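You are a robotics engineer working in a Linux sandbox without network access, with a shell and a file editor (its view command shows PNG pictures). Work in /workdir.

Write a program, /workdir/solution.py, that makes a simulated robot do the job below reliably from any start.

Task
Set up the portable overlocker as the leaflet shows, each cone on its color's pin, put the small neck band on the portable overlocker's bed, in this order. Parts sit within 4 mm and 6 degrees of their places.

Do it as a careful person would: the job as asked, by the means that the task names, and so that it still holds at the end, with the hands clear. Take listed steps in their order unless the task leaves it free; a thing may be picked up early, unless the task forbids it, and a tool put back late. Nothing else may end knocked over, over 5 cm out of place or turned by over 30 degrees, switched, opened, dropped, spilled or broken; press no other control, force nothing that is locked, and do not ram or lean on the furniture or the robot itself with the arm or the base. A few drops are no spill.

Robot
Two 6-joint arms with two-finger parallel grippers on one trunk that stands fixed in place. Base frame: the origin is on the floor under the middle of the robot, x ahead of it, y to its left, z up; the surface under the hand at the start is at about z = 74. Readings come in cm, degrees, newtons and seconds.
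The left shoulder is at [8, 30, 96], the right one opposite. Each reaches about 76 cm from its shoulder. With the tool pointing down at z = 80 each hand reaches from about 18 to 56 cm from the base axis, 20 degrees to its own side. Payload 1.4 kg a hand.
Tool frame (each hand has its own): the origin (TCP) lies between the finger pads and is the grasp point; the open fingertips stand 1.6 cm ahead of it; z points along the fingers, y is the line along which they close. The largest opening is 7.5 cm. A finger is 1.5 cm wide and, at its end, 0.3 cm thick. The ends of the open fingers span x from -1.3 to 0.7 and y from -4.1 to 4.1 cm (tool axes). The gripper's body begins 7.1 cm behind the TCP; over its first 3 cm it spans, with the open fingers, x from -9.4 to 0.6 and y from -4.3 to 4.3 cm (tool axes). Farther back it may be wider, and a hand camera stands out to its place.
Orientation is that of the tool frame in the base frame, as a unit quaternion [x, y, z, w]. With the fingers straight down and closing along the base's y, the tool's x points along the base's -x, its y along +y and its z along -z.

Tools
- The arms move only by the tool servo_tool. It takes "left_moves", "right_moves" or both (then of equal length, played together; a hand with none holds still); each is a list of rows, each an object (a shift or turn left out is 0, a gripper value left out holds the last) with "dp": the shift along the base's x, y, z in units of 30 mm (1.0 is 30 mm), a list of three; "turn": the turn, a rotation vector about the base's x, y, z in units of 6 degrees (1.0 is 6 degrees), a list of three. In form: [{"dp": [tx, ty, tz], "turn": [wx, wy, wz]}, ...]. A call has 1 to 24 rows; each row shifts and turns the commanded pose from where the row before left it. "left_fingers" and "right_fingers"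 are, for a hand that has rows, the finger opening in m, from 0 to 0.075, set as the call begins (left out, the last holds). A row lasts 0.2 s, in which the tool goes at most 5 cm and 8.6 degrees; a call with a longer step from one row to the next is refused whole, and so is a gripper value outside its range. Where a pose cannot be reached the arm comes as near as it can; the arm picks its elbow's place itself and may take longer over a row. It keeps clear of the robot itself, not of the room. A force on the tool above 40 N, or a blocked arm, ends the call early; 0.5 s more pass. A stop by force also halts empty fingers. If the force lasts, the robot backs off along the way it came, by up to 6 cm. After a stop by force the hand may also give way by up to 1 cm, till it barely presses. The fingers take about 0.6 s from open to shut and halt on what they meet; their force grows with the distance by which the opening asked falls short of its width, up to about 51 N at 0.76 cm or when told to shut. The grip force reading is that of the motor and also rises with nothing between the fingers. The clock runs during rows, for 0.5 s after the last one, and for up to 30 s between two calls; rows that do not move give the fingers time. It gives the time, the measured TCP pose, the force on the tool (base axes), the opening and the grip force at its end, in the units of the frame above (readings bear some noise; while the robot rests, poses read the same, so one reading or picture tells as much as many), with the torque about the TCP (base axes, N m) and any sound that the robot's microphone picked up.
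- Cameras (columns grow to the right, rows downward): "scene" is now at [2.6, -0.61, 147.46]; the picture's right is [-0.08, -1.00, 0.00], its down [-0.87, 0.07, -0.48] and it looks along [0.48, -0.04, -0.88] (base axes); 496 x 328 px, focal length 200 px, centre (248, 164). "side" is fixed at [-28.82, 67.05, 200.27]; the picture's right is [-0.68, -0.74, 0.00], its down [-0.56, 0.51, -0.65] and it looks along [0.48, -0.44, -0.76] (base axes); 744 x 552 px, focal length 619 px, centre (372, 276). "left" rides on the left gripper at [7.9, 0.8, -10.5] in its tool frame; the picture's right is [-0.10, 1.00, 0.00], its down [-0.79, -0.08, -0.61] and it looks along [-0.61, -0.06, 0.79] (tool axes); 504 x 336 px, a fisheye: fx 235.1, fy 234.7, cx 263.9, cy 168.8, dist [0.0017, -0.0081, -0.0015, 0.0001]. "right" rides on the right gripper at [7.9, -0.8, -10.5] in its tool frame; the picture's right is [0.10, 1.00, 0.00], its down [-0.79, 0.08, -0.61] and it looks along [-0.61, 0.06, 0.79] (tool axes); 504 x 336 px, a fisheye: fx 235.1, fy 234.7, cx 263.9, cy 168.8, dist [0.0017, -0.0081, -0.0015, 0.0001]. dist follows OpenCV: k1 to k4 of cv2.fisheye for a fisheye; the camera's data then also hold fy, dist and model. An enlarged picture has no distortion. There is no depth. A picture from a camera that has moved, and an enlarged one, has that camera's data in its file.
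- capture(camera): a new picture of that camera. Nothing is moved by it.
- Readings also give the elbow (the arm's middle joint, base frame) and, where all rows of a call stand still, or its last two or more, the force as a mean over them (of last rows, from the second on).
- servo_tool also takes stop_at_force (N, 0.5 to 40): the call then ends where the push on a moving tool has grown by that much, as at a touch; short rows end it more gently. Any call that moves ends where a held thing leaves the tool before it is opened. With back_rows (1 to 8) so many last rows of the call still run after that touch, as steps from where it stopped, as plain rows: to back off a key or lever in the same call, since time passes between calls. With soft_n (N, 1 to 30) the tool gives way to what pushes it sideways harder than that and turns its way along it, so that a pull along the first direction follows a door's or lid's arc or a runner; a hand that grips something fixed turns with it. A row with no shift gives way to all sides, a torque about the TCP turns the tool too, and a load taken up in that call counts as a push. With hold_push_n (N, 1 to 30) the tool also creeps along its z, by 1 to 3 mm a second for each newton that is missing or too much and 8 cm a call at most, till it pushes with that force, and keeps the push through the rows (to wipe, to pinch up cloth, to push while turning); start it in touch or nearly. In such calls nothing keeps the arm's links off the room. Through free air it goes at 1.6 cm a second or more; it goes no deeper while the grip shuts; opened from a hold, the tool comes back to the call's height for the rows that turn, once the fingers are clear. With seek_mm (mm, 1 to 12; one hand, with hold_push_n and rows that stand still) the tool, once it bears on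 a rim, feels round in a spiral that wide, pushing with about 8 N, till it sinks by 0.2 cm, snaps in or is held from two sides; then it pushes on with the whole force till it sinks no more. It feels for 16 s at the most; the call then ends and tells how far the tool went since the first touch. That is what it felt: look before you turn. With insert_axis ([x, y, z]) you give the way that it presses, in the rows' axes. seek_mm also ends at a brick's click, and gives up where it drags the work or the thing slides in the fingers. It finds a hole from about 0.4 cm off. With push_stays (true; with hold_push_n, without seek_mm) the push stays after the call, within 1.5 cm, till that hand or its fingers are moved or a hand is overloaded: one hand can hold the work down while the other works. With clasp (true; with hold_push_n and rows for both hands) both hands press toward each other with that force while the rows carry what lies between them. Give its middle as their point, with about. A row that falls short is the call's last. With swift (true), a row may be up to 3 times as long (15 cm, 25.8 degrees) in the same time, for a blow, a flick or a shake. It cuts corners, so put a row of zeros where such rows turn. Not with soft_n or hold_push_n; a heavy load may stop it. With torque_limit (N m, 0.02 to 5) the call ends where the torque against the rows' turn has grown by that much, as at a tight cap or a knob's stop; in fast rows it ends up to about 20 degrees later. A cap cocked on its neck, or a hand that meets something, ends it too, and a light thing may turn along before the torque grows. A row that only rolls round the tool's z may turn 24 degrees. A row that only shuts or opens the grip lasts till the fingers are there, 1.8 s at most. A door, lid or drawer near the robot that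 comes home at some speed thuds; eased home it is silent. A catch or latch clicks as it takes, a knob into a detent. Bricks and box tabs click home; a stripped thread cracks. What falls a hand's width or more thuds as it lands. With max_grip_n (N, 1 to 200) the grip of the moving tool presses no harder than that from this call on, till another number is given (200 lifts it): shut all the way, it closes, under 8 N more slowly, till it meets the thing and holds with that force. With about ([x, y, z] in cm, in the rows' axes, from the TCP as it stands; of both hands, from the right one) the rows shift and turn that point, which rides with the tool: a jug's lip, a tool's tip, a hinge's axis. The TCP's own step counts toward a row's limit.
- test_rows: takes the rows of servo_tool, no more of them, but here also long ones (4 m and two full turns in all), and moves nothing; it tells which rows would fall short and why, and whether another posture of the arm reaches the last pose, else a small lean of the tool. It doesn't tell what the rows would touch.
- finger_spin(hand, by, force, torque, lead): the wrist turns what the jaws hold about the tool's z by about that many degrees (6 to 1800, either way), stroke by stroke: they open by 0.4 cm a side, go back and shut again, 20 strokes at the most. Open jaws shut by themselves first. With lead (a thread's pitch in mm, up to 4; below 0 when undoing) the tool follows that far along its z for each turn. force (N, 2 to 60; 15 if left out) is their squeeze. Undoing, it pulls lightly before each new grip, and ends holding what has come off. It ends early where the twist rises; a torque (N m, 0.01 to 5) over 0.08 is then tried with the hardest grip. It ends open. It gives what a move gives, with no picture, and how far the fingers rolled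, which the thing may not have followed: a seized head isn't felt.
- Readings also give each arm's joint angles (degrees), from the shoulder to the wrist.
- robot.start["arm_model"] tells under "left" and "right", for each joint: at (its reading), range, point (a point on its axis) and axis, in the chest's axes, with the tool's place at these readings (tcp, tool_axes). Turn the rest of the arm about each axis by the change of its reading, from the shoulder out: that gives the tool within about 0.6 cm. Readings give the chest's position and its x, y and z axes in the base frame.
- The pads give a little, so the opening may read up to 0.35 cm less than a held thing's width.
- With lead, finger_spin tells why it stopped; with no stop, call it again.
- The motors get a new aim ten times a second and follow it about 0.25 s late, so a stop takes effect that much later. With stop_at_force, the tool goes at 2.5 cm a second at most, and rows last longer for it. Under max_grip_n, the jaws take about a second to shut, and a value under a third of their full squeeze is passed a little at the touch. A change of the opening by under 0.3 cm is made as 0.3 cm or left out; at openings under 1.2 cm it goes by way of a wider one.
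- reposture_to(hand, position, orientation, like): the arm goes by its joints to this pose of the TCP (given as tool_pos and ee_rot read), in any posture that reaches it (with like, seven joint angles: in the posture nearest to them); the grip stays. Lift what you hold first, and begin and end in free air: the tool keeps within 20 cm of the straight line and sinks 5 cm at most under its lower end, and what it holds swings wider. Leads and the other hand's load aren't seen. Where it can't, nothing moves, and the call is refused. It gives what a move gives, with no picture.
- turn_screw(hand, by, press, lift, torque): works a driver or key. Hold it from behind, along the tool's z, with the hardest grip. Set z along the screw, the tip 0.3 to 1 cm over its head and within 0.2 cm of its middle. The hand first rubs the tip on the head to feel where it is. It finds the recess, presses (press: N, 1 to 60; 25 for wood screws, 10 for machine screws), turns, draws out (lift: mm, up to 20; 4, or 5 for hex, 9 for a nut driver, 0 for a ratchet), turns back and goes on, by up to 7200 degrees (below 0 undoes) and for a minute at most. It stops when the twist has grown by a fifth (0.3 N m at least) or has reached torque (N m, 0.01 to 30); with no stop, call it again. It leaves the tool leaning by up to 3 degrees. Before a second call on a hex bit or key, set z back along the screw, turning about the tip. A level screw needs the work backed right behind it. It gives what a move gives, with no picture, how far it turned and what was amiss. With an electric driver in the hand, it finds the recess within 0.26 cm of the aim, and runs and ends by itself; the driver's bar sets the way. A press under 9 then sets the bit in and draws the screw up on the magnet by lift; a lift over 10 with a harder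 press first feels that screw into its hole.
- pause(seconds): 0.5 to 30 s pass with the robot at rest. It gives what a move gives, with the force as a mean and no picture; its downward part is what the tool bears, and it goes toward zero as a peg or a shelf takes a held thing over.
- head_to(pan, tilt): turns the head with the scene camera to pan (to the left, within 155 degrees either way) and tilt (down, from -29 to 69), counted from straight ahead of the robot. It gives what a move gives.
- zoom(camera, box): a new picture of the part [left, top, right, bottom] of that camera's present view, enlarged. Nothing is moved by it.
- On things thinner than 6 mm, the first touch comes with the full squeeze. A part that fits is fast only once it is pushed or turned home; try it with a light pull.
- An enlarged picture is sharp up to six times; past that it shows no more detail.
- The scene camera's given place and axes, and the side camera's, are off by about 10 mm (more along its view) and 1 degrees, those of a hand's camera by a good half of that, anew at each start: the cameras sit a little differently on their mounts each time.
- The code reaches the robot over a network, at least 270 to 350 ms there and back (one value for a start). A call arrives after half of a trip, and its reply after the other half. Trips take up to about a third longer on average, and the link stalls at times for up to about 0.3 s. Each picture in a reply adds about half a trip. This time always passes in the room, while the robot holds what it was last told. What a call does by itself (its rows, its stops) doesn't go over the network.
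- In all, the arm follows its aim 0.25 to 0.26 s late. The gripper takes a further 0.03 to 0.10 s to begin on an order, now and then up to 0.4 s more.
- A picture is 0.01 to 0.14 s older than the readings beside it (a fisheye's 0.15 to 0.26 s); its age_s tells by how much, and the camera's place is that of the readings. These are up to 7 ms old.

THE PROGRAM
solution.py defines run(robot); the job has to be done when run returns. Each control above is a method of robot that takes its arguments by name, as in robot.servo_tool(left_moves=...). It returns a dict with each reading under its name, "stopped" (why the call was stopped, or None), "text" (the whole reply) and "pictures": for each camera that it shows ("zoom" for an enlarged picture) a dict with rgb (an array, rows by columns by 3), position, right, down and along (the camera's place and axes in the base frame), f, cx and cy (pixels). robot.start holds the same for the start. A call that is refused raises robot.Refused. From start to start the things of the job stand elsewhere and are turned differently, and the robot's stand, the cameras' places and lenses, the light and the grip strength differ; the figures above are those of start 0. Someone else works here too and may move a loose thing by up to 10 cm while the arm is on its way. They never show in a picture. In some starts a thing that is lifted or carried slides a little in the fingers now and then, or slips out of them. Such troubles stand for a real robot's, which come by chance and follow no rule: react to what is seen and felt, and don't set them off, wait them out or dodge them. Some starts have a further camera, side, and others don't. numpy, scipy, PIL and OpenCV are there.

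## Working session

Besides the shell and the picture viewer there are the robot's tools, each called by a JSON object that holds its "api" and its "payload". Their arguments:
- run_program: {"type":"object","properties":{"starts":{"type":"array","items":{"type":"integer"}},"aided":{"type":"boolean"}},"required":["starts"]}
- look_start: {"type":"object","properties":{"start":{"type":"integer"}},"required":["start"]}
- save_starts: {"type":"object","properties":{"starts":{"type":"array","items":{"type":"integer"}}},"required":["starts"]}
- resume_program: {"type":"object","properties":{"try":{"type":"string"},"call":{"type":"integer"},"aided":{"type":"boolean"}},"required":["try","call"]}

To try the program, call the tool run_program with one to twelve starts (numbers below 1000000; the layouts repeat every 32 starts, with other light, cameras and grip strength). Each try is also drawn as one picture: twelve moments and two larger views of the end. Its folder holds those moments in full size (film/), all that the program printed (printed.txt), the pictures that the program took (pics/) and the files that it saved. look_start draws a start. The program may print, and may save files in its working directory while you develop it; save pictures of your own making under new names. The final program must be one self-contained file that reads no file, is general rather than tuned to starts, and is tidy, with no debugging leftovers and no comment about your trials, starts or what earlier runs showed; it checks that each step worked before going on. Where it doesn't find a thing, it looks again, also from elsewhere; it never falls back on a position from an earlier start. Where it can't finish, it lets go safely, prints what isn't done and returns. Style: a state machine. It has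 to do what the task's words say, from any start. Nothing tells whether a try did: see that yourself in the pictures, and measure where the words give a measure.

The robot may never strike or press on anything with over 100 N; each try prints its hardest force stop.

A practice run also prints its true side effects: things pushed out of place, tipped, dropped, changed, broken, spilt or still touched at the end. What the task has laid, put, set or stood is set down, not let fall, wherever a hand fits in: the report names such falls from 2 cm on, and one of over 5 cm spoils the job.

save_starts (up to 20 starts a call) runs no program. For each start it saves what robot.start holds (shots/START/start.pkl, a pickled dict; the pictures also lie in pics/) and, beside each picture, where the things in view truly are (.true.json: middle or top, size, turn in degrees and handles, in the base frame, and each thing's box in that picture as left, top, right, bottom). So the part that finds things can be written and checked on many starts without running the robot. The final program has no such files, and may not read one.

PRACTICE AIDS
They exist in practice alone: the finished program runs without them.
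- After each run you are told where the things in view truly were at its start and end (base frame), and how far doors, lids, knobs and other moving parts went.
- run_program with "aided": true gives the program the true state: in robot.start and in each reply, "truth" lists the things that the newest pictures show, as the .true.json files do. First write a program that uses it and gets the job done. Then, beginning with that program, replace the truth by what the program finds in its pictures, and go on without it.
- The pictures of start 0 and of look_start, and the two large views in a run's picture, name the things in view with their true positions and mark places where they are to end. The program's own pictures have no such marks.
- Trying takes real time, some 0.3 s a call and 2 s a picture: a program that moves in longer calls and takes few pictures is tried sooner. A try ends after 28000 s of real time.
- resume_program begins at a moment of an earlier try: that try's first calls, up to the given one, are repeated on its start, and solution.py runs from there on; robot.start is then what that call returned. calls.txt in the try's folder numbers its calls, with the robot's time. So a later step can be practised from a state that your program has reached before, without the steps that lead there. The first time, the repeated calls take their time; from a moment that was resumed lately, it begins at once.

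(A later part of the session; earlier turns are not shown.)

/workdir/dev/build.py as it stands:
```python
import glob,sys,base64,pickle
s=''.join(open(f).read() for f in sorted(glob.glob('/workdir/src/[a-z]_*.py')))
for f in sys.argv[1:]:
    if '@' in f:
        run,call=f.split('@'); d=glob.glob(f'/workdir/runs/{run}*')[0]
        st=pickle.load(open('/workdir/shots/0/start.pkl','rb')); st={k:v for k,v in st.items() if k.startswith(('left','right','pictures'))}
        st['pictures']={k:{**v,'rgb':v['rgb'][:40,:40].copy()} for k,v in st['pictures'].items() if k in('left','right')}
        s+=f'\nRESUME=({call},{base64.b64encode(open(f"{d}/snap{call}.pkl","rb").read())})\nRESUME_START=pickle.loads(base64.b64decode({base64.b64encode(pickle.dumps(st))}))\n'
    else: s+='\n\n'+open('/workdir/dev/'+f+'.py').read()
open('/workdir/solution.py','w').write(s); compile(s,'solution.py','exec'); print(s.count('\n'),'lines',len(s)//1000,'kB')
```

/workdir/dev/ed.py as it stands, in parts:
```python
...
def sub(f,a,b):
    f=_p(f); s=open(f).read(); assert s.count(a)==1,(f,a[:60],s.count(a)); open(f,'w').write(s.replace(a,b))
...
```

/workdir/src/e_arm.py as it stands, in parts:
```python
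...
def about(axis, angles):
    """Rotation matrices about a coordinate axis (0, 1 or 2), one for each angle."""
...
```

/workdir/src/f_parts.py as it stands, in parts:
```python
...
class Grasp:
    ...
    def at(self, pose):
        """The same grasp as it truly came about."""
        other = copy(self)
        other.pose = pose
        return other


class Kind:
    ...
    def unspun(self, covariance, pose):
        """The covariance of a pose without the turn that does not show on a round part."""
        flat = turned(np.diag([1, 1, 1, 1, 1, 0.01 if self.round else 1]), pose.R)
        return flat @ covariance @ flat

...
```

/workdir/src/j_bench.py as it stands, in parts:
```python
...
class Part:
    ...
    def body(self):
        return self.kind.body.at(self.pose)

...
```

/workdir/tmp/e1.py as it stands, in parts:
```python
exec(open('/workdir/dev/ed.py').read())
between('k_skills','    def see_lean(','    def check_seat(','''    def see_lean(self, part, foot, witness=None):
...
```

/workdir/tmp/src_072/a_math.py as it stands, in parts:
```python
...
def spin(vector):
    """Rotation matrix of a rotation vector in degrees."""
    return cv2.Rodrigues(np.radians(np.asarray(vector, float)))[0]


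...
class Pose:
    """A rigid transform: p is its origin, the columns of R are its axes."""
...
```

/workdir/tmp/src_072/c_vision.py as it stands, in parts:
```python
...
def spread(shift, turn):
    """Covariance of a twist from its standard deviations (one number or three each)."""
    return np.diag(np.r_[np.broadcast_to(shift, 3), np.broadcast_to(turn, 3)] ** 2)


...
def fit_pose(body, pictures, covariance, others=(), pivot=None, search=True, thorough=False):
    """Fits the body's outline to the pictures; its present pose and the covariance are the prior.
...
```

```bash
cd /workdir; sed -n 1,402p src/j_bench.py
```

```text
# --------------------------------------------------------------------------- what is known of the bench

PARKED = np.array([0, -20, 61, 69, 0, 0.0])
HEAD_POSES = ((0, 55), (20, 50), (-20, 50))
SURE = 0.6  # the likeness from which on a sighting is trusted
FIELD = [(x, y, z) for x, z in ((17, TABLE_TOP), (80, TABLE_TOP), (66, TABLE_TOP + 29)) for y in (-80, 80)]


def other_sides(point, places):
    """A taste for near viewpoints that show the point aslant, and from other sides than these places do."""
    def taste(joints, eyes):
        views = unit(eyes - point)
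        alike = sum(ramp(views @ unit(place - point), 0.6, 0.95) for place in places)
        return 6 * alike + 2 * ramp(views[:, 2], 0.6, 0.95) + np.linalg.norm(eyes - point, axis=1) / 12
    return taste


class Part:
    """A thing of the job: loose, in an arm's hand at its grip, or in its seat on the machine."""

    def __init__(self, name, kind):
        self.name, self.kind, self.pose = name, kind, None
        self.arm = self.grasp = self.grip = self.seat = None
        self.score, self.seen_close, self.last_pose = 0.0, False, None
        self.handled = self.ambiguous = self.examined = False

    def lose(self):
        self.last_pose = self.pose or self.last_pose
        self.pose = self.arm = self.grasp = self.grip = self.seat = None
        self.examined = False

    @property
    def body(self):
        return self.kind.body.at(self.pose)

    @property
    def middle(self):
        return self.pose(self.kind.middle)

    @property
    def mark(self):
        return self.pose(self.kind.mark)

    def ride(self):
        """Moves the part to where the hand has it now."""
        self.pose = self.arm.tool @ self.grip

    def sits_at(self, goal):
        """Whether the part, as it was last seen, is at the goal with all its feet down."""
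        kind = self.kind
        miss, feet = goal.local(self.middle) - kind.middle, kind.skin[kind.skin[:, 2] < 1]
        turn = max(self.pose.tilt, 0 if kind.round else abs(wrap(self.pose.yaw - goal.yaw, 180)))
        rises = (goal.local(self.pose(feet)) - feet)[:, 2]
        return norm(miss[:2]) < 0.45 + 0.03 * kind.middle[2] and turn < 6 and max(abs(rises.max()), np.ptp(rises)) < 0.67


class Bench:
    """The table with all on it, as the cameras show it."""

    def __init__(self, robot, parts):
        self.rig, self.parts = Rig(robot), parts
        self.machine = self.table = self.block = None
        self.heaps, self.low_heaps, self.bare = [], [], None
        self.room = Body([Box((0, 130), (-130, 130), (60, TABLE_TOP))])
        self.trunk = Body([Box((-9, 15.5), (-45, 45), (60, 84)), Lathe(-5.5, 0, [(4.5, 80), (4.5, 160)])])
        self.generator = np.random.default_rng(0)
        self.heaps_yield = False
        self.dead_ends = 0  # searches for a way that have failed in a row
        self.orderly = None  # the impression of the last survey before the step in hand
        self.mistakes = []  # kinds and places of faint sightings that a close look did not bear out

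    def things(self, without=None):
        """The parts and the tree's block."""
        bodies = [part.body for part in self.parts if part.pose and part is not without]
        in_block = self.block and without and without.pose and norm(without.pose.p[:2] - self.block.pose.p[:2]) < 1.5
        return bodies + ([self.block] if self.block and not in_block else [])

    def scenery(self, without=None):
        """All that stands still; first the room, which hides nothing."""
        heaps = self.low_heaps if self.heaps_yield else self.heaps
        plays = [Body(part.kind.play, part.pose) for part in self.parts if part.seat and part.kind.play]
        return [self.room, self.trunk, *([self.machine] if self.machine else []), *self.things(without), *heaps, *plays]

    def obstacles(self, arm, without=None):
        other = self.rig.other(arm)
        return self.scenery(without) + [other.body(other.joints, other.opening)]

    def load(self, arm):
        return next((part for part in self.parts if part.arm is arm), None)

    # ----- moving through free space

    def travel_to(self, arm, joints, speed=3.2):
        """Takes the arm round all obstacles to a posture."""
        held = self.load(arm)
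        course = Course(arm, arm.joints, joints, arm.opening, self.obstacles(arm, held), held and held.grip(held.kind.skin))
        path = course.find(self.generator, PATH_MARGIN / (1 + self.dead_ends)) if course.end_gaps[1] > -0.3 else None
        self.dead_ends = self.dead_ends + 1 if path is None else 0
        if path is None:
            raise Setback('no free way for the %s arm' % arm.name)
        arrived = arm.follow(path, speed)
        if held:
            held.ride()
        if not arrived:
            raise Setback('the %s arm did not arrive' % arm.name)

    def go(self, arm, tool):
        self.travel_to(arm, arm.posture_for(tool))

    def bring(self, part, tool):
        """Carries the part to a tool pose or, where it would pass close by something, to a roomier spot beside that."""
        arm, shifts = part.arm, np.vstack([0 * X, 1.3 * about(2, np.arange(0, 360, 45)) @ X])
        arm.posture_for(tool)
        joints, room = arm.joints_to(tool.p + shifts, np.tile(tool.R, (len(shifts), 1, 1)))
        gaps = np.minimum(arm.clearance(joints, arm.opening, self.obstacles(arm, part), part.grip(part.kind.skin)), 1.5)
        gaps[1:] -= np.where(room[1:] > 4, 0.55, np.inf)
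        self.travel_to(arm, joints[gaps.argmax()])

    def unfold(self, arm):
        """Draws the hand back and up before anything is known of the table."""
        arm.fingers(3.0)
        foot = arm_base(arm.side) * [1, 1, 0]
        arm.glide(Pose(foot + 24 * unit((arm.tool.p - foot) * [1, 1, 0]) + max(arm.tool.p[2], 91) * Z, arm.tool.R), 2.5)
        arm.glide(arm.tool.shifted(12 * Z), 2.5)
        if not arm.follow([arm.joints, np.r_[arm.joints[0], PARKED[1:]], PARKED], 3.2):
            raise Setback('the %s arm did not get clear of the table' % arm.name)

    def park(self, arm):
        if travel(arm.joints, PARKED) > 3:
            self.travel_to(arm, PARKED)

    # ----- the scene camera

    def survey(self, between_steps):
        """Finds the machine, the loose parts and what else is on the table."""
        picture = self.rig.panorama(FIELD)
        self.locate_machine(picture)
        if self.table is None:
            self.locate_table(picture)
        for part in self.parts:
            if part.pose and not (part.seat or part.arm or part.examined):
                score, pose = sight(picture, part.kind, part.pose, [self.machine, *self.things(part)])
                part.seen_close = False
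                if score < max(0.65 * part.score, 0.3):
                    part.lose()
                elif norm(pose(part.kind.middle) - part.middle) > 0.8:
                    part.pose = pose
        impression = Impression(picture)
        self.locate_lost(picture, self.orderly and impression.changes(self.orderly))
        if self.orderly is None or between_steps:
            self.orderly = impression
        area = self.unexplained(picture)
        blobs = clutter_in(picture, self.table, area)
        self.heaps, self.low_heaps = ([heap_over(picture, pixels, slope) for pixels in blobs] for slope in (2.2, 0.5))
        fallen = [part.body for part in self.parts if part.pose and part.kind.boxy and part.handled and not part.seat]
        self.bare = BareTable(picture, self.table, area, np.any([picture.silhouette(body, 9) for body in fallen], axis=0))
        return picture

    def locate_machine(self, picture):
        """Finds the machine; the first time, its standing level on the table tells how the camera sits."""
        body = self.machine or Body(machine_shapes())
        fit = self.machine and fit_pose(body, [picture], spread(0.3, 0.4), self.things(), body.pose(MACHINE_MIDDLE), False)
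        if not fit or fit.quality < 0.6:
            fit = find_machine(picture, body)
            if not fit or fit.quality < 0.45:
                raise Setback('the overlocker is not in sight')
            fit = fit_pose(body.at(fit.pose), [picture], spread(0.7, 1), pivot=fit.pose(MACHINE_MIDDLE), search=False)
        level = upright(np.r_[fit.pose(MACHINE_MIDDLE)[:2], TABLE_TOP + MACHINE_MIDDLE[2]], fit.pose.yaw) @ Pose(-MACHINE_MIDDLE)
        if not self.machine:
            picture.pose = level @ fit.pose.inv() @ picture.pose
            self.rig.askew = picture.given.inv() @ picture.pose
        if not self.machine or norm(level.p - body.pose.p) > 0.4 or abs(wrap(level.yaw - body.pose.yaw)) > 0.8:
            self.machine = body.at(level)
        for part in self.parts:
            if part.seat:
                part.pose = self.machine.pose @ part.seat

    def locate_table(self, picture):
        """Finds the table, and keeps the arms from the walls and shelves round it."""
        (near, far), (right, left) = table = table_in(picture, self.machine)
        if far - near < 60 or left - right < 105:
            raise Setback('the table is not wholly in sight')
        self.table = table
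        self.room = Body(self.room.shapes + [Box((-60, 130), (right - 30, right), (0, 200)),
                                             Box((30, 130), (left + 5, left + 30), (0, 200)),
                                             Box((far, far + 30), (-130, 130), (0, 200)),
                                             Box((far - 25, far), (-130, 130), (119, 200))])

    def head_look(self, point):
        """A close-up of the scene camera, placed by the machine in it as far as that shows."""
        picture = self.rig.close_up(point)
        fit = fit_pose(self.machine, [picture], spread(0.1, 0.15), self.things(), point, False)
        if fit.quality > 0.4:
            picture.pose = self.machine.pose @ fit.pose.inv() @ picture.pose
        return picture

    def unexplained(self, picture, without=None):
        known = [self.machine, *self.things(without), *picture.blockers]
        return ~np.any([picture.silhouette(body, 3) for body in known], axis=0)

    def locate_lost(self, picture, changed=None):
        """Searches what is unexplained or changed in the picture for the parts whose places are not known."""
        for kind in dict.fromkeys(part.kind for part in self.parts if not part.pose):
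            lost = [part for part in self.parts if part.kind is kind and not part.pose]
            fallen, area = any(part.handled for part in lost), self.unexplained(picture)
            found = sightings(picture, kind, self.table, area if changed is None else area | changed,
                              [self.machine, *self.things()], len(lost), fallen)
            if fallen and changed is not None:
                found = [(score * (1 if changed[picture.silhouette(kind.body.at(pose))].sum() > 50 else 0.6), pose)
                         for score, pose in found]
            for score, pose in sorted(found, key=lambda result: -result[0]):
                if lost and score > 0.33 and self.is_possible(kind, pose, score, fallen):
                    part = lost.pop()
                    part.pose, part.score, part.seen_close = pose, score, False
                    part.ambiguous = part.handled and (kind.boxy or kind.round and score < 0.75)
                    if kind.stand and pose.tilt < 10 and pose.p[2] < TABLE_TOP + 2:
                        self.block = Body(kind.stand, pose)

    def is_possible(self, kind, pose, score, fallen):
        """Whether a sighting has room, has not been disproved and, if it needs a stand, is near one."""
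        if fallen and kind.stand and pose.tilt < 45:
            if all(norm(pose.p - stand.pose.p) > 7 for stand in (self.block, self.machine) if stand):
                return False
        taken = [part.middle for part in self.parts if part.pose]
        taken += [place for other, place in self.mistakes if other is kind and score < SURE]
        return all(norm(pose(kind.middle) - place) > 3 for place in taken)

    def doubt_place(self, part):
        """Forgets where a part was thought to be, after a close look did not show it there."""
        if part.score < SURE:
            self.mistakes.append((part.kind, part.middle))
        part.lose()

    # ----- the hands' cameras

    def viewpoint(self, arm, points, distances, taste=None, without=None):
        """A posture from which the arm's camera sees the points from such a distance, or None."""
        draw, count = self.generator, 2000
        R = about(2, draw.uniform(-130, 130, count)) @ about(1, -draw.uniform(0, 85, count)) @ POINTING_DOWN
        R = R @ about(2, draw.normal(0, 20, count))
        eyes = points.mean(0) - draw.uniform(*distances, (count, 1)) * (R @ arm.mount.R @ unit([0, -0.33, 1]))
        joints, room = arm.joints_to(eyes - R @ arm.mount.p, R)
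        eyes, joints = eyes[room > 10], joints[room > 10]
        costs = travel(joints, arm.joints) / 60 + (joints[:, 4] / 80) ** 2 + (taste(joints, eyes) if taste else 0)
        best, order = (np.inf, None), np.argsort(costs)[:300]
        if len(order):
            order = order[arm.clearance(joints[order], arm.opening, self.obstacles(arm)) >= FAR - 0.01]
        blockers = self.obstacles(arm, without)[1:]
        for k in order[:60]:
            if costs[k] < best[0]:
                hidden = np.any([body.hides(points, eyes[k]) for body in blockers], axis=0).mean()
                if hidden < 0.7 and costs[k] + 5 * hidden < best[0]:
                    best = costs[k] + 5 * hidden, joints[k]
        return best[1]

    def hand_look(self, arm):
        """A picture of the hand's camera, placed by the machine in it as far as that shows; a surprise takes a second one."""
        expected, known, held = arm.tool, (arm.errors, arm.doubt), self.load(arm)
        for _ in range(2):
            arm.errors, arm.doubt = known
            picture = arm.picture()
            arm.learn(picture, self.machine, self.things())
            if norm(arm.tool.p - expected.p) < 0.45:
                break
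        if held:
            held.ride()
        return picture

    def look_at(self, points, distances, taste=None, without=None):
        """A picture of the points from a free hand that is brought there for it, or None."""
        for arm in sorted(self.rig.arms, key=lambda arm: -arm.side * points[:, 1].mean()):
            if not self.load(arm):
                self.park(self.rig.other(arm))
                joints = self.viewpoint(arm, points, distances, taste, without)
                if joints is not None:
                    self.travel_to(arm, joints)
                    return self.hand_look(arm)
        return None

    def search(self, part):
        """Looks down on the table piece by piece, from where the part was last; tells if it turned up."""
        lost = [other for other in self.parts if other.kind is part.kind and not other.pose]
        start = part.last_pose.p if part.last_pose else self.machine.pose.p + 20 * X
        rows = np.arange(self.table[0, 0] + 9, self.table[0, 0] + 50, 17)
        spots = np.array(list(product(rows, np.linspace(*self.table[1] + [12, -12], 6), [TABLE_TOP + 3])))
        for spot in sorted(spots, key=lambda spot: norm(spot - start)):
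            points = spot + 6 * np.array([X, Y, -X, -Y])
            picture = self.look_at(points, (28, 42), lambda joints, eyes: -4 * unit(eyes - spot)[:, 2])
            if picture:
                self.locate_lost(picture)
            if any(other.pose for other in lost):
                return True
        return False

    def examine(self, part):
        """Finds from several sides how a fallen part lies, since one view of it may deceive."""
        kind, spot, others = part.kind, part.middle, [self.machine, *self.things(part)]
        pictures, guesses = [self.head_look(spot)], [part.pose]
        if kind.round:
            propped = about(2, np.arange(0, 360, 45)) @ spin(20 * X)
            guesses += [Pose(spot + 0.5 * Z, R @ base) @ Pose(-kind.middle) for base in (np.eye(3), part.pose.R) for R in propped]
        for _ in range(2):
            taste = other_sides(spot, [picture.pose.p for picture in pictures])
            picture = self.look_at(part.pose(kind.skin[:12]), (30, 42), taste, part)
            if picture:
                pictures.append(picture)
                found = sightings(picture, kind, self.table, self.unexplained(picture, part), others, 2, True)
                guesses += [pose for _, pose in found if norm(pose(kind.middle) - spot) < 15][:3]

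        def fitted(pose):
            pose = fit_pose(kind.body.at(pose), pictures, kind.unspun(spread(1.2, 6), pose), others, pose(kind.middle)).pose
            fits = (fit_pose(kind.body.at(pose), [picture], spread(0.4, 1), others, pose(kind.middle)) for picture in pictures)
            return np.mean([fit.quality for fit in fits]), pose

        pose = max(map(fitted, guesses), key=lambda result: result[0])[1]
        quality, part.pose = max((fitted(kind.rolled(pose, angle)) for angle in range(0, 360, 90)), key=lambda result: result[0])
        if quality < 0.4:
            self.doubt_place(part)
            raise Setback('the %s cannot be made out' % part.name)
        if kind.holed:
            self.find_underside(part)
        part.ambiguous, part.examined, part.score = False, True, 0.0

    def find_underside(self, part):
        """Looks at the top or the underside of a holed part, and turns its pose over if that is the other one."""
        axis, spot = part.pose.R[:, 2], part.middle
        points = part.pose(part.kind.skin[:12])
        picture = self.look_at(points, (24, 38), lambda joints, eyes: -8 * abs(unit(eyes - spot) @ axis), part)
        picture = picture or self.head_look(spot)
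        facing = part.kind.rolled(part.pose, 180 * ((picture.pose.p - spot) @ axis > 0))
        part.pose = facing if shows_holes(picture, facing) else part.kind.rolled(facing, 180)

    def calibrate(self, arm):
        """Finds the camera's mount and colour cast, then the arm's errors, from a few views of the machine."""
        marks = self.machine.pose([(x, 0, PLATE_TOP + 1) for x in (-12.2, -5.2, 5.2)]
                                  + [(-7, y, BED_TOP + 1) for y in (-10, -22)])

        def novelty(joints, eyes):
            modes = Posture(arm.side, joints).error_modes()
            return -1.5 * np.log(np.einsum('nij,jk,nik->n', modes, arm.doubt, modes)) + 3 * ramp(eyes[:, 2], 112, 100)

        mounts, whites, good = [], [], 0
        arm.fingers(3.0)
        for view in range(11):
            joints = self.viewpoint(arm, marks, (30, 44 + 2 * view), novelty)
            if joints is None:
                continue
            self.travel_to(arm, joints)
            picture = arm.picture()
            whites.append(picture.white)
            if len(mounts) < 3:
                mounts.append(arm.find_mount(picture))
                arm.mount = max(mounts, key=lambda m: m[0])[1]
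                arm.place(picture)
            good += arm.learn(picture, self.machine, self.things()) > 0.5
            if good == 6:
                arm.white, arm.calibrated = np.median(whites, 0), True
                return
        raise Setback('the %s camera does not find the machine' % arm.name)

    def refit(self, part, pictures, covariance, search=True, widen=False, pivot=None):
        """Fits a part to the pictures, if asked with wider doubt while the fit is poor; tells how well its outline agreed."""
        covariance, others = part.kind.unspun(covariance, part.pose), [self.machine, *self.things(part)]
        fit = fit_pose(part.body, pictures, covariance, others, part.middle if pivot is None else pivot, search, True)
        for width, poor in ((3, 0.65), (7, 0.45)):
            if widen and fit.quality < poor:
                wider = fit_pose(part.body, pictures, width ** 2 * covariance, others, part.middle, True, True)
                if wider.quality > fit.quality + 0.1 and wider.agreed > fit.agreed:
                    fit = wider
        if fit.quality > 0.25:
            part.pose = upright(fit.pose.p, fit.pose.yaw) if part.kind.soft else fit.pose
            if part.arm:
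                part.grip = part.arm.tool.inv() @ part.pose
        return fit.quality

    def table_stops(self, part):
        """Poses in which the part may be put down on bare table near where it is."""
        kind, stops = part.kind, []
        for rest in kind.rests + kind.leans if kind.round or part.pose.tilt > 45 else kind.rests[:1]:
            girth = norm(np.sort(np.ptp(rest(kind.skin), axis=0))[1:]) / 2
            for R in kind.turnings(rest, 30):
                outline, margin = (np.zeros((1, 3)), girth + 1.5) if kind.round else ((kind.skin - kind.middle) @ R.T, 1.5)
                stops += [Pose(point + rest.p - R @ kind.middle * (X + Y), R)
                          for point in self.bare.spots(outline, margin, part.middle)]
        return [] if kind.stand else stops

    def air_stops(self, part):
        """Poses in free air between the arms, where one may hand the part to the other."""
        kind, stops = part.kind, []
        for x, y, R in product((27, 34), (-20, -8, 4, 16), kind.turnings(kind.rests[0], 30)):
            poses = (Pose((x, y, TABLE_TOP + height) - R @ kind.middle, R) for height in (23, 29, 35))
            stops += islice((pose for pose in poses if self.room_for(part, pose) >= FAR), 1)
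        return stops

    def room_for(self, part, pose):
        """How far the part at this pose would be from all else."""
        gaps = np.full(len(part.kind.skin), FAR)
        for body in self.scenery(part):
            body.limit(pose(part.kind.skin), gaps)
        return gaps.min()
```

```bash
cd /workdir; grep -n "def fit_pose" -A62 src/c_vision.py; cat src/a_math.py | sed -n 1,104p
```

```text
293:def fit_pose(body, pictures, covariance, others=(), pivot=None, search=True, thorough=False):
294-    """Fits the body's outline to the pictures; its present pose and the covariance are the prior.
295-
296-    The search goes by colours. It goes on by edges alone for bare metal, and if thorough wherever the fit is not clear.
297-    """
298-    task = pictures, covariance, others, body.pose.p if pivot is None else pivot
299-
300-    def best_of(poses):
301-        return max((refined(body, pose, *task) for pose in poses), key=lambda fit: fit.merit)
302-
303-    fit, bare = best_of([body.pose, search_pose(body, *task)] if search else [body.pose]), body.shapes[0].colour == 'metal'
304-    if search and bare or thorough and fit.quality < CLEAR_FIT:
305-        rival = best_of(scanned_poses(body, *task))
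306-        if rival.merit > fit.merit + (0 if bare else 0.05):
307-            return rival
308-    return fit
309-
310-
311-CLEAR_FIT = 0.78  # the share of the outline that leaves no doubt
312-SAMPLE_SPACING = 3.0  # pixels
313-SHEEN = 4.0  # pixels; so far from a cone's edge the thread's gloss may hide its colour
314-EDGE_NOISE = 1.0  # pixels; more than one sample's scatter, since neighbours err together
"""Sets up the portable overlocker as its leaflet shows, and lays the small neck band on its bed.

Models of the things are fitted to the cameras' pictures; the overlocker serves as the landmark by which the
arms' errors are learnt. The state machine, Job, is at the end of the file.
"""
from copy import copy
from enum import Enum
from functools import lru_cache, partial
from itertools import islice, product

import cv2
import numpy as np
from scipy.spatial import ConvexHull
from scipy.spatial.distance import cdist
from scipy.spatial.transform import Rotation

X, Y, Z = np.eye(3)


# --------------------------------------------------------------------------- poses (cm, degrees)

def unit(v):
    v = np.asarray(v, float)
    return v / np.maximum(np.linalg.norm(v, axis=-1, keepdims=True), 1e-9)


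def norm(v):
    return float(np.linalg.norm(v))


def wrap(angle, period=360.0):
    return (angle + period / 2) % period - period / 2


def spin(vector):
    """Rotation matrix of a rotation vector in degrees."""
    return cv2.Rodrigues(np.radians(np.asarray(vector, float)))[0]


def spins(vectors):
    return Rotation.from_rotvec(vectors, degrees=True).as_matrix()


def spin_of(matrix):
    return np.degrees(Rotation.from_matrix(matrix).as_rotvec())


def spin_onto(a, b):
    """The shortest rotation that takes direction a to direction b."""
    a, b = unit(a), unit(b)
    axis = np.cross(a, b)
    return spin(unit(axis) * np.degrees(np.arctan2(norm(axis), a @ b)))


def angle_between(a, b):
    return float(np.degrees(np.arccos(np.clip(unit(a) @ unit(b), -1, 1))))


def heading(v):
    return float(np.degrees(np.arctan2(v[1], v[0])))


class Pose:
    """A rigid transform: p is its origin, the columns of R are its axes."""

    def __init__(self, p=(0, 0, 0), R=None):
        self.p = np.array(p, float)
        self.R = np.eye(3) if R is None else np.array(R, float)

    def __matmul__(self, other):
        return Pose(self.p + self.R @ other.p, self.R @ other.R)

    def __call__(self, points):
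        return np.asarray(points, float) @ self.R.T + self.p

    def local(self, points):
        return (np.asarray(points, float) - self.p) @ self.R

    def inv(self):
        return Pose(-self.R.T @ self.p, self.R.T)

    def shifted(self, by):
        return Pose(self.p + by, self.R)

    def moved(self, twist, pivot=None):
        """Shifted by twist[:3] and turned by twist[3:] about the pivot, both in outer axes."""
        pivot = self.p if pivot is None else pivot
        turn = spin(twist[3:])
        return Pose(pivot + turn @ (self.p - pivot) + twist[:3], turn @ self.R)

    def twist_to(self, other):
        return np.r_[other.p - self.p, spin_of(other.R @ self.R.T)]

    @property
    def yaw(self):
        return heading(self.R[:, 0])

    @property
    def tilt(self):
        return angle_between(self.R[:, 2], Z)


def upright(p, yaw=0.0):
    return Pose(p, spin(Z * yaw))
```

```bash
cd /workdir; grep -n "def unspun" -A12 src/f_parts.py; grep -n "def rolled" -A8 src/f_parts.py; python - <<'E'
exec(open('/workdir/dev/ed.py').read())
sub('j_bench','''            propped = about(2, np.arange(0, 360, 45)) @ spin(20 * X)
            guesses += [Pose(spot + 0.5 * Z, R @ base) @ Pose(-kind.middle) for base in (np.eye(3), part.pose.R) for R in propped]
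''','''            guesses += [Pose(spot + 0.5 * Z, spin(20 * lean)) @ Pose(-kind.middle) for lean in (0 * X, X, Y, -X, -Y)]
''')
sub('j_bench','''            pose = fit_pose(kind.body.at(pose), pictures, kind.unspun(spread(1.2, 6), pose), others, pose(kind.middle)).pose
''','''            covariance = kind.unspun(spread(1.2, 8 if kind.round else 6), pose)
            pose = fit_pose(kind.body.at(pose), pictures, covariance, others, pose(kind.middle), True, kind.round).pose
''')
E
awk 'length>130{print FILENAME": "FNR}' src/*.py; python dev/build.py; python dev/unused.py; cat src/l_job.py
```

```text
62:    def unspun(self, covariance, pose):
63-        """The covariance of a pose without the turn that does not show on a round part."""
64-        flat = turned(np.diag([1, 1, 1, 1, 1, 0.01 if self.round else 1]), pose.R)
65-        return flat @ covariance @ flat
66-
67-    def rolled(self, pose, angle):
68-        """The pose turned about the part's long middle line."""
69-        return pose @ Pose(self.middle, spin(angle * X)) @ Pose(-self.middle)
70-
71-    def turnings(self, rest, step):
72-        """The distinct orientations of a rest, in steps about the vertical."""
73-        period = 360 if 1 < rest.tilt < 179 else step if self.round else 180
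74-        return about(2, np.arange(0, period, step)) @ rest.R
67:    def rolled(self, pose, angle):
68-        """The pose turned about the part's long middle line."""
69-        return pose @ Pose(self.middle, spin(angle * X)) @ Pose(-self.middle)
70-
71-    def turnings(self, rest, step):
72-        """The distinct orientations of a rest, in steps about the vertical."""
73-        period = 360 if 1 < rest.tilt < 179 else step if self.round else 180
74-        return about(2, np.arange(0, period, step)) @ rest.R
75-
2834 lines 145 kB
unused: ['carry', 'check', 'give_up', 'hand_over', 'put_away', 'recover', 'set_down']
outline {'eye'}
taste {'joints'}


# --------------------------------------------------------------------------- the job

class Step:
    """A part of this kind goes to its seat, a pose in the machine's frame.

    It meets its guide mouth above the seat, and is let go at most drop above the seat.
    A witness helps where the hand's own camera cannot tell well enough where the part is.
    With a corner it goes in with that one first.
    Where no hand can bring it in level, it may go in at one of its leans, which are poses in the seat's frame.
    """

    def __init__(self, name, kind, seat, mouth, drop=0.0, witness=None, corner=None, leans=()):
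        self.name, self.kind, self.seat, self.corner = name, kind, seat, corner
        self.mouth, self.drop, self.witness, self.leans = mouth, drop, witness, [Pose(), *leans]
        self.rise = mouth - drop + 1.8  # so far over where it is let go, the part is clear of its guide
        self.part, self.setbacks = None, 0


def leaflet():
    """The stages of the job in their order; within a stage the order is free."""
    holder, far_corner = holder_kind(), np.array([5.2, -1.95, 0])
    on_end = [Pose(4.2 * end * X, spin(40 * end * Y)) @ Pose(-5.2 * end * X) for end in (1, -1)]
    return [
        [Step('bed extension', extension_kind(), upright((-13.1, -17, BASE_TOP), 90), 1.4, 1.4, Witness.HEAD)],
        [Step('trim catcher', catcher_kind(), Pose((9.74, -29.74, 1.2)), 1.05, 0.0, Witness.HEAD, far_corner, on_end)],
        [Step('cone holder', holder, Pose((x, 0, PLATE_TOP)), 7.5) for x in PINS.values()],
        [Step(colour + ' cone', cone_kind(colour), Pose((x, 0, 3.9)), 7.1) for colour, x in PINS.items()],
        [Step('thread tree', tree_kind(), Pose((0, 0, PLATE_TOP)), 3.2, witness=Witness.HAND)],
        [Step('neck band', band_kind(), upright((-11.2, -17.4, BED_TOP), 90), 3.0)]]


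State = Enum('State', 'START SURVEY CALIBRATE EXAMINE PLAN SEARCH APPROACH GRASP CARRY SEAT SET_DOWN HAND_OVER '
                      'CHECK RECOVER PUT_AWAY GIVE_UP END')
SETBACKS_A_STEP = 10
UNREADABLE = (ValueError, IndexError, cv2.error)  # what a picture that shows nothing of use may raise


class Job:
    """The state machine; each state has a method that does its work and returns the next state."""

    def __init__(self, robot):
        self.robot, self.stages = robot, leaflet()
        self.steps = [step for stage in self.stages for step in stage]
        self.hands = Hands(robot, [Part(step.name, step.kind) for step in self.steps])
        self.arms = self.hands.rig.arms
        self.step, self.part, self.leg, self.hold, self.lean = self.steps[0], None, None, None, Pose()
        self.setbacks_in_hand = 0

    def run(self):
        state = State.START
        while state is not State.END:
            try:
                state = getattr(self, state.name.lower())()
            except (Setback, self.robot.Refused, *UNREADABLE) as trouble:
                print('setback:', trouble)
                self.step.setbacks += 1
                state = State.RECOVER if self.step.setbacks < SETBACKS_A_STEP + 5 else State.END
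        undone = [step.name for step in self.steps if not step.part]
        print('not done: ' + ', '.join(undone) if undone else 'all done')

    @property
    def goal(self):
        return self.hands.machine.pose @ self.step.seat

    @property
    def held(self):
        return next((part for part in self.hands.parts if part.arm), None)

    def start(self):
        for arm in self.arms:
            self.hands.unfold(arm)
        return State.SURVEY

    def survey(self):
        if self.hands.table is None:
            pan, tilt = HEAD_POSES[self.step.setbacks % len(HEAD_POSES)]
            self.hands.rig.call('head_to', pan=pan, tilt=tilt)
        for arm in self.arms:
            self.hands.park(arm)
        self.hands.survey(self.step.part is not None)
        if all(step.part for step in self.steps):
            return State.END
        return State.PLAN if all(arm.calibrated for arm in self.arms) else State.CALIBRATE

    def calibrate(self):
        for arm in self.arms[::-1]:
            if not arm.calibrated:
                self.hands.calibrate(arm)
                self.hands.park(arm)
        return State.PLAN

    def plan(self):
        """Chooses the next step of the present stage, a part for it, and the first leg of its way."""
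        hands = self.hands
        if self.step.setbacks > SETBACKS_A_STEP + 1 and not self.step.part:
            raise Setback('the %s has taken too many attempts' % self.step.name)
        for self.part in hands.parts:
            if self.part.pose and self.part.ambiguous and not self.held:
                return State.EXAMINE
        steps = next(todo for stage in self.stages for todo in [[step for step in stage if not step.part]] if todo)
        busy = [self.held] if self.held else [part for part in hands.parts if part.seen_close and part.pose and not part.seat]
        for self.lean, hands.heaps_yield, self.step in product(steps[0].leans, (False, True), steps):
            parts = [part for part in busy or hands.parts if part.kind is self.step.kind and part.pose and not part.seat]
            for self.part in sorted(parts, key=lambda part: -part.pose.p[0]):
                self.leg = self.planner().plan(hands.table_stops(self.part), hands.air_stops(self.part))
                if self.leg:
                    return State.CARRY if self.part.arm else State.APPROACH
        for self.step, self.part in product(steps, hands.parts):
            if self.part.kind is self.step.kind and not self.part.pose and not busy:
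                return State.SEARCH
        self.step = steps[0]
        for part in hands.parts:
            if part.kind is self.step.kind and part.pose and not (part.seat or part.arm) and part.score < SURE:
                hands.doubt_place(part)
        raise Setback('no way to bring the %s to its place' % self.step.name)

    def planner(self):
        part, step = self.part, self.step
        held = part.arm and Hold(part.arm, part.grasp.at(part.grip.inv()), None, 0.0)
        return Planner(self.arms, part.kind, part.pose, self.goal.shifted(step.drop * Z) @ self.lean, step.rise,
                       self.hands.scenery(part), held)

    def search(self):
        if not self.hands.search(self.part):
            self.step.setbacks += 3
            raise Setback('the %s is nowhere to be seen' % self.part.name)
        return State.PLAN

    def examine(self):
        self.hands.examine(self.part)
        return State.SURVEY

    def approach(self):
        hands, part, leg = self.hands, self.part, self.leg
        hands.park(hands.rig.other(leg.arm))
        self.hold = part.pose.inv() @ leg.pick.tool
        as_planned = hands.approach(part, leg.arm, leg.grasp, leg.pick)
        return State.CHECK if part.sits_at(self.goal) else State.GRASP if as_planned else State.PLAN

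    def grasp(self):
        hands, part, leg = self.hands, self.part, self.leg
        hands.close_in(part, leg.arm, self.hold, leg.pick.way, leg.grasp.opening < leg.grasp.width + 0.5)
        hands.grip(part, leg.arm, leg.grasp, self.hold)
        self.setbacks_in_hand = 0
        if part.kind.stand and part.pose.tilt < 10:
            hands.draw_out(part, leg.pick.way)
        else:
            hands.lift(part, part.kind.lift)
        hands.see_held(part, search=True)
        return State.CARRY

    def carry(self):
        hands, part, leg = self.hands, self.part, self.leg
        hands.park(hands.rig.other(leg.arm))
        rise = self.step.rise if leg.final else 0 if leg.taker else part.kind.lift
        hands.bring(part, hands.tool_for(part, leg.target.shifted(rise * Z), leg.place.tool))
        hands.see_held(part, search=True)
        if leg.final:
            return State.SEAT
        self.step.setbacks += 1
        return State.HAND_OVER if leg.taker else State.SET_DOWN

    def seat(self):
        hands, part = self.hands, self.part
        if part.kind.soft:
            hands.put_down(part, self.goal)
        else:
            hands.insert(part, self.step, self.goal @ self.lean)
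        if self.step.drop:
            hands.drop_in(part, self.goal)
        elif self.lean.tilt > 10:
            hands.tip_in(part, self.goal)
        elif part.kind.stand:
            hands.stand_plumb(part, self.goal.p)
        hands.let_go(part, self.leg.arm, self.leg.place.way)
        return State.CHECK

    def check(self):
        """Looks whether the part is in its place; one that is not will be taken anew."""
        hands, part = self.hands, self.part
        part.seen_close, part.score = False, 0.0
        if not (hands.check_cloth(part, self.leg.arm) if part.kind.soft else hands.check_seat(part, self.leg.arm, self.goal)):
            raise Setback('the %s is not in its place' % part.name)
        self.step.part, part.seat, part.pose = part, self.step.seat, self.goal
        for arm in self.arms:
            arm.disfavour = 0.0
        return State.SURVEY

    def set_down(self):
        self.hands.put_down(self.part, self.leg.target)
        self.hands.let_go(self.part, self.leg.arm, self.leg.place.way)
        self.part.pose = self.part.kind.settled(self.part.pose)
        if not self.part.kind.boxy:
            self.part.lose()
        return State.SURVEY

    def hand_over(self):
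        hands, part, giver, taker = self.hands, self.part, self.leg.arm, self.leg.taker
        hold, opening = self.leg.target.inv() @ taker.site.tool, part.grasp.opening
        if not part.kind.round and (part.pose.R.T @ self.leg.target.R)[0, 0] < 0:
            hold = Pose(R=spin(180 * Z)) @ hold
        part.seen_close = False
        hands.approach(part, taker.arm, taker.grasp, taker.site)
        hands.close_in(part, taker.arm, hold, taker.site.way)
        hands.grip(part, taker.arm, taker.grasp, hold)
        giver.fingers(opening)
        giver.exit, taker.arm.exit = giver.tool.shifted(self.leg.place.way), None
        hands.withdraw(giver)
        hands.see_held(part, search=True)
        hands.park(giver)
        return State.PLAN

    def recover(self):
        """Takes stock after a setback: a part that fell is lost, and one that keeps making trouble is put away."""
        if self.held:
            self.hands.rig.call('pause', seconds=1.0)
            if self.held.arm.opening < SHUT:
                self.held.lose()
        for arm in sorted(self.arms, key=lambda arm: self.hands.load(arm) is not None):
            self.hands.withdraw(arm)
        if self.leg:
            self.leg.grasp.cost += 0.3
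            self.leg.arm.disfavour += 0.15
        self.setbacks_in_hand += 1
        spent = self.step.setbacks >= SETBACKS_A_STEP
        if self.held and (spent or self.setbacks_in_hand > 1) and self.step.setbacks < SETBACKS_A_STEP + 2:
            return State.PUT_AWAY
        if spent or not self.held:
            return State.GIVE_UP if spent else State.SURVEY
        self.hands.see_held(self.held, search=True)
        return State.PLAN

    def put_away(self):
        """Sets the held part down on the table, or back into its stand, so that it can be taken anew."""
        hands, part = self.hands, self.held
        self.part = part
        hands.park(hands.rig.other(part.arm))
        in_stand = [hands.block.pose] if part.kind.stand else []
        for stop in in_stand + sorted(hands.table_stops(part), key=lambda stop: stop.tilt // 10):
            planner = self.planner()
            site = best_site(part.arm, part.kind, planner.held.grasp, stop, part.kind.lift,
                             [body for body in planner.obstacles if body is not hands.block or stop not in in_stand], True)
            if site:
                hands.go(part.arm, site.tool.shifted(part.kind.lift * Z))
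                if stop in in_stand:
                    hands.insert(part, self.step, stop)
                else:
                    hands.put_down(part, stop)
                arm = part.arm
                hands.let_go(part, arm, site.way)
                hands.park(arm)
                part.lose()
                return State.RECOVER
        raise Setback('no place to put the %s down' % part.name)

    def give_up(self):
        """Lowers what is still held till it rests, lets go, and takes the arms away."""
        part = self.held
        if part:
            part.arm.creep(min(part.pose(part.kind.skin)[:, 2]) - TABLE_TOP, 2)
            self.hands.let_go(part, part.arm, APPROACH * unit(Z - part.arm.tool.R[:, 2]))
        for arm in self.arms:
            self.hands.park(arm)
        return State.END


def run(robot):
    Job(robot).run()
```

```bash
cd /workdir; rm -rf tmp/src_076; cp -r src tmp/src_076; python dev/build.py; md5sum solution.py
```

```text
2834 lines 145 kB
6ac361fd7470de1b6185d5e65f32282f  solution.py
```

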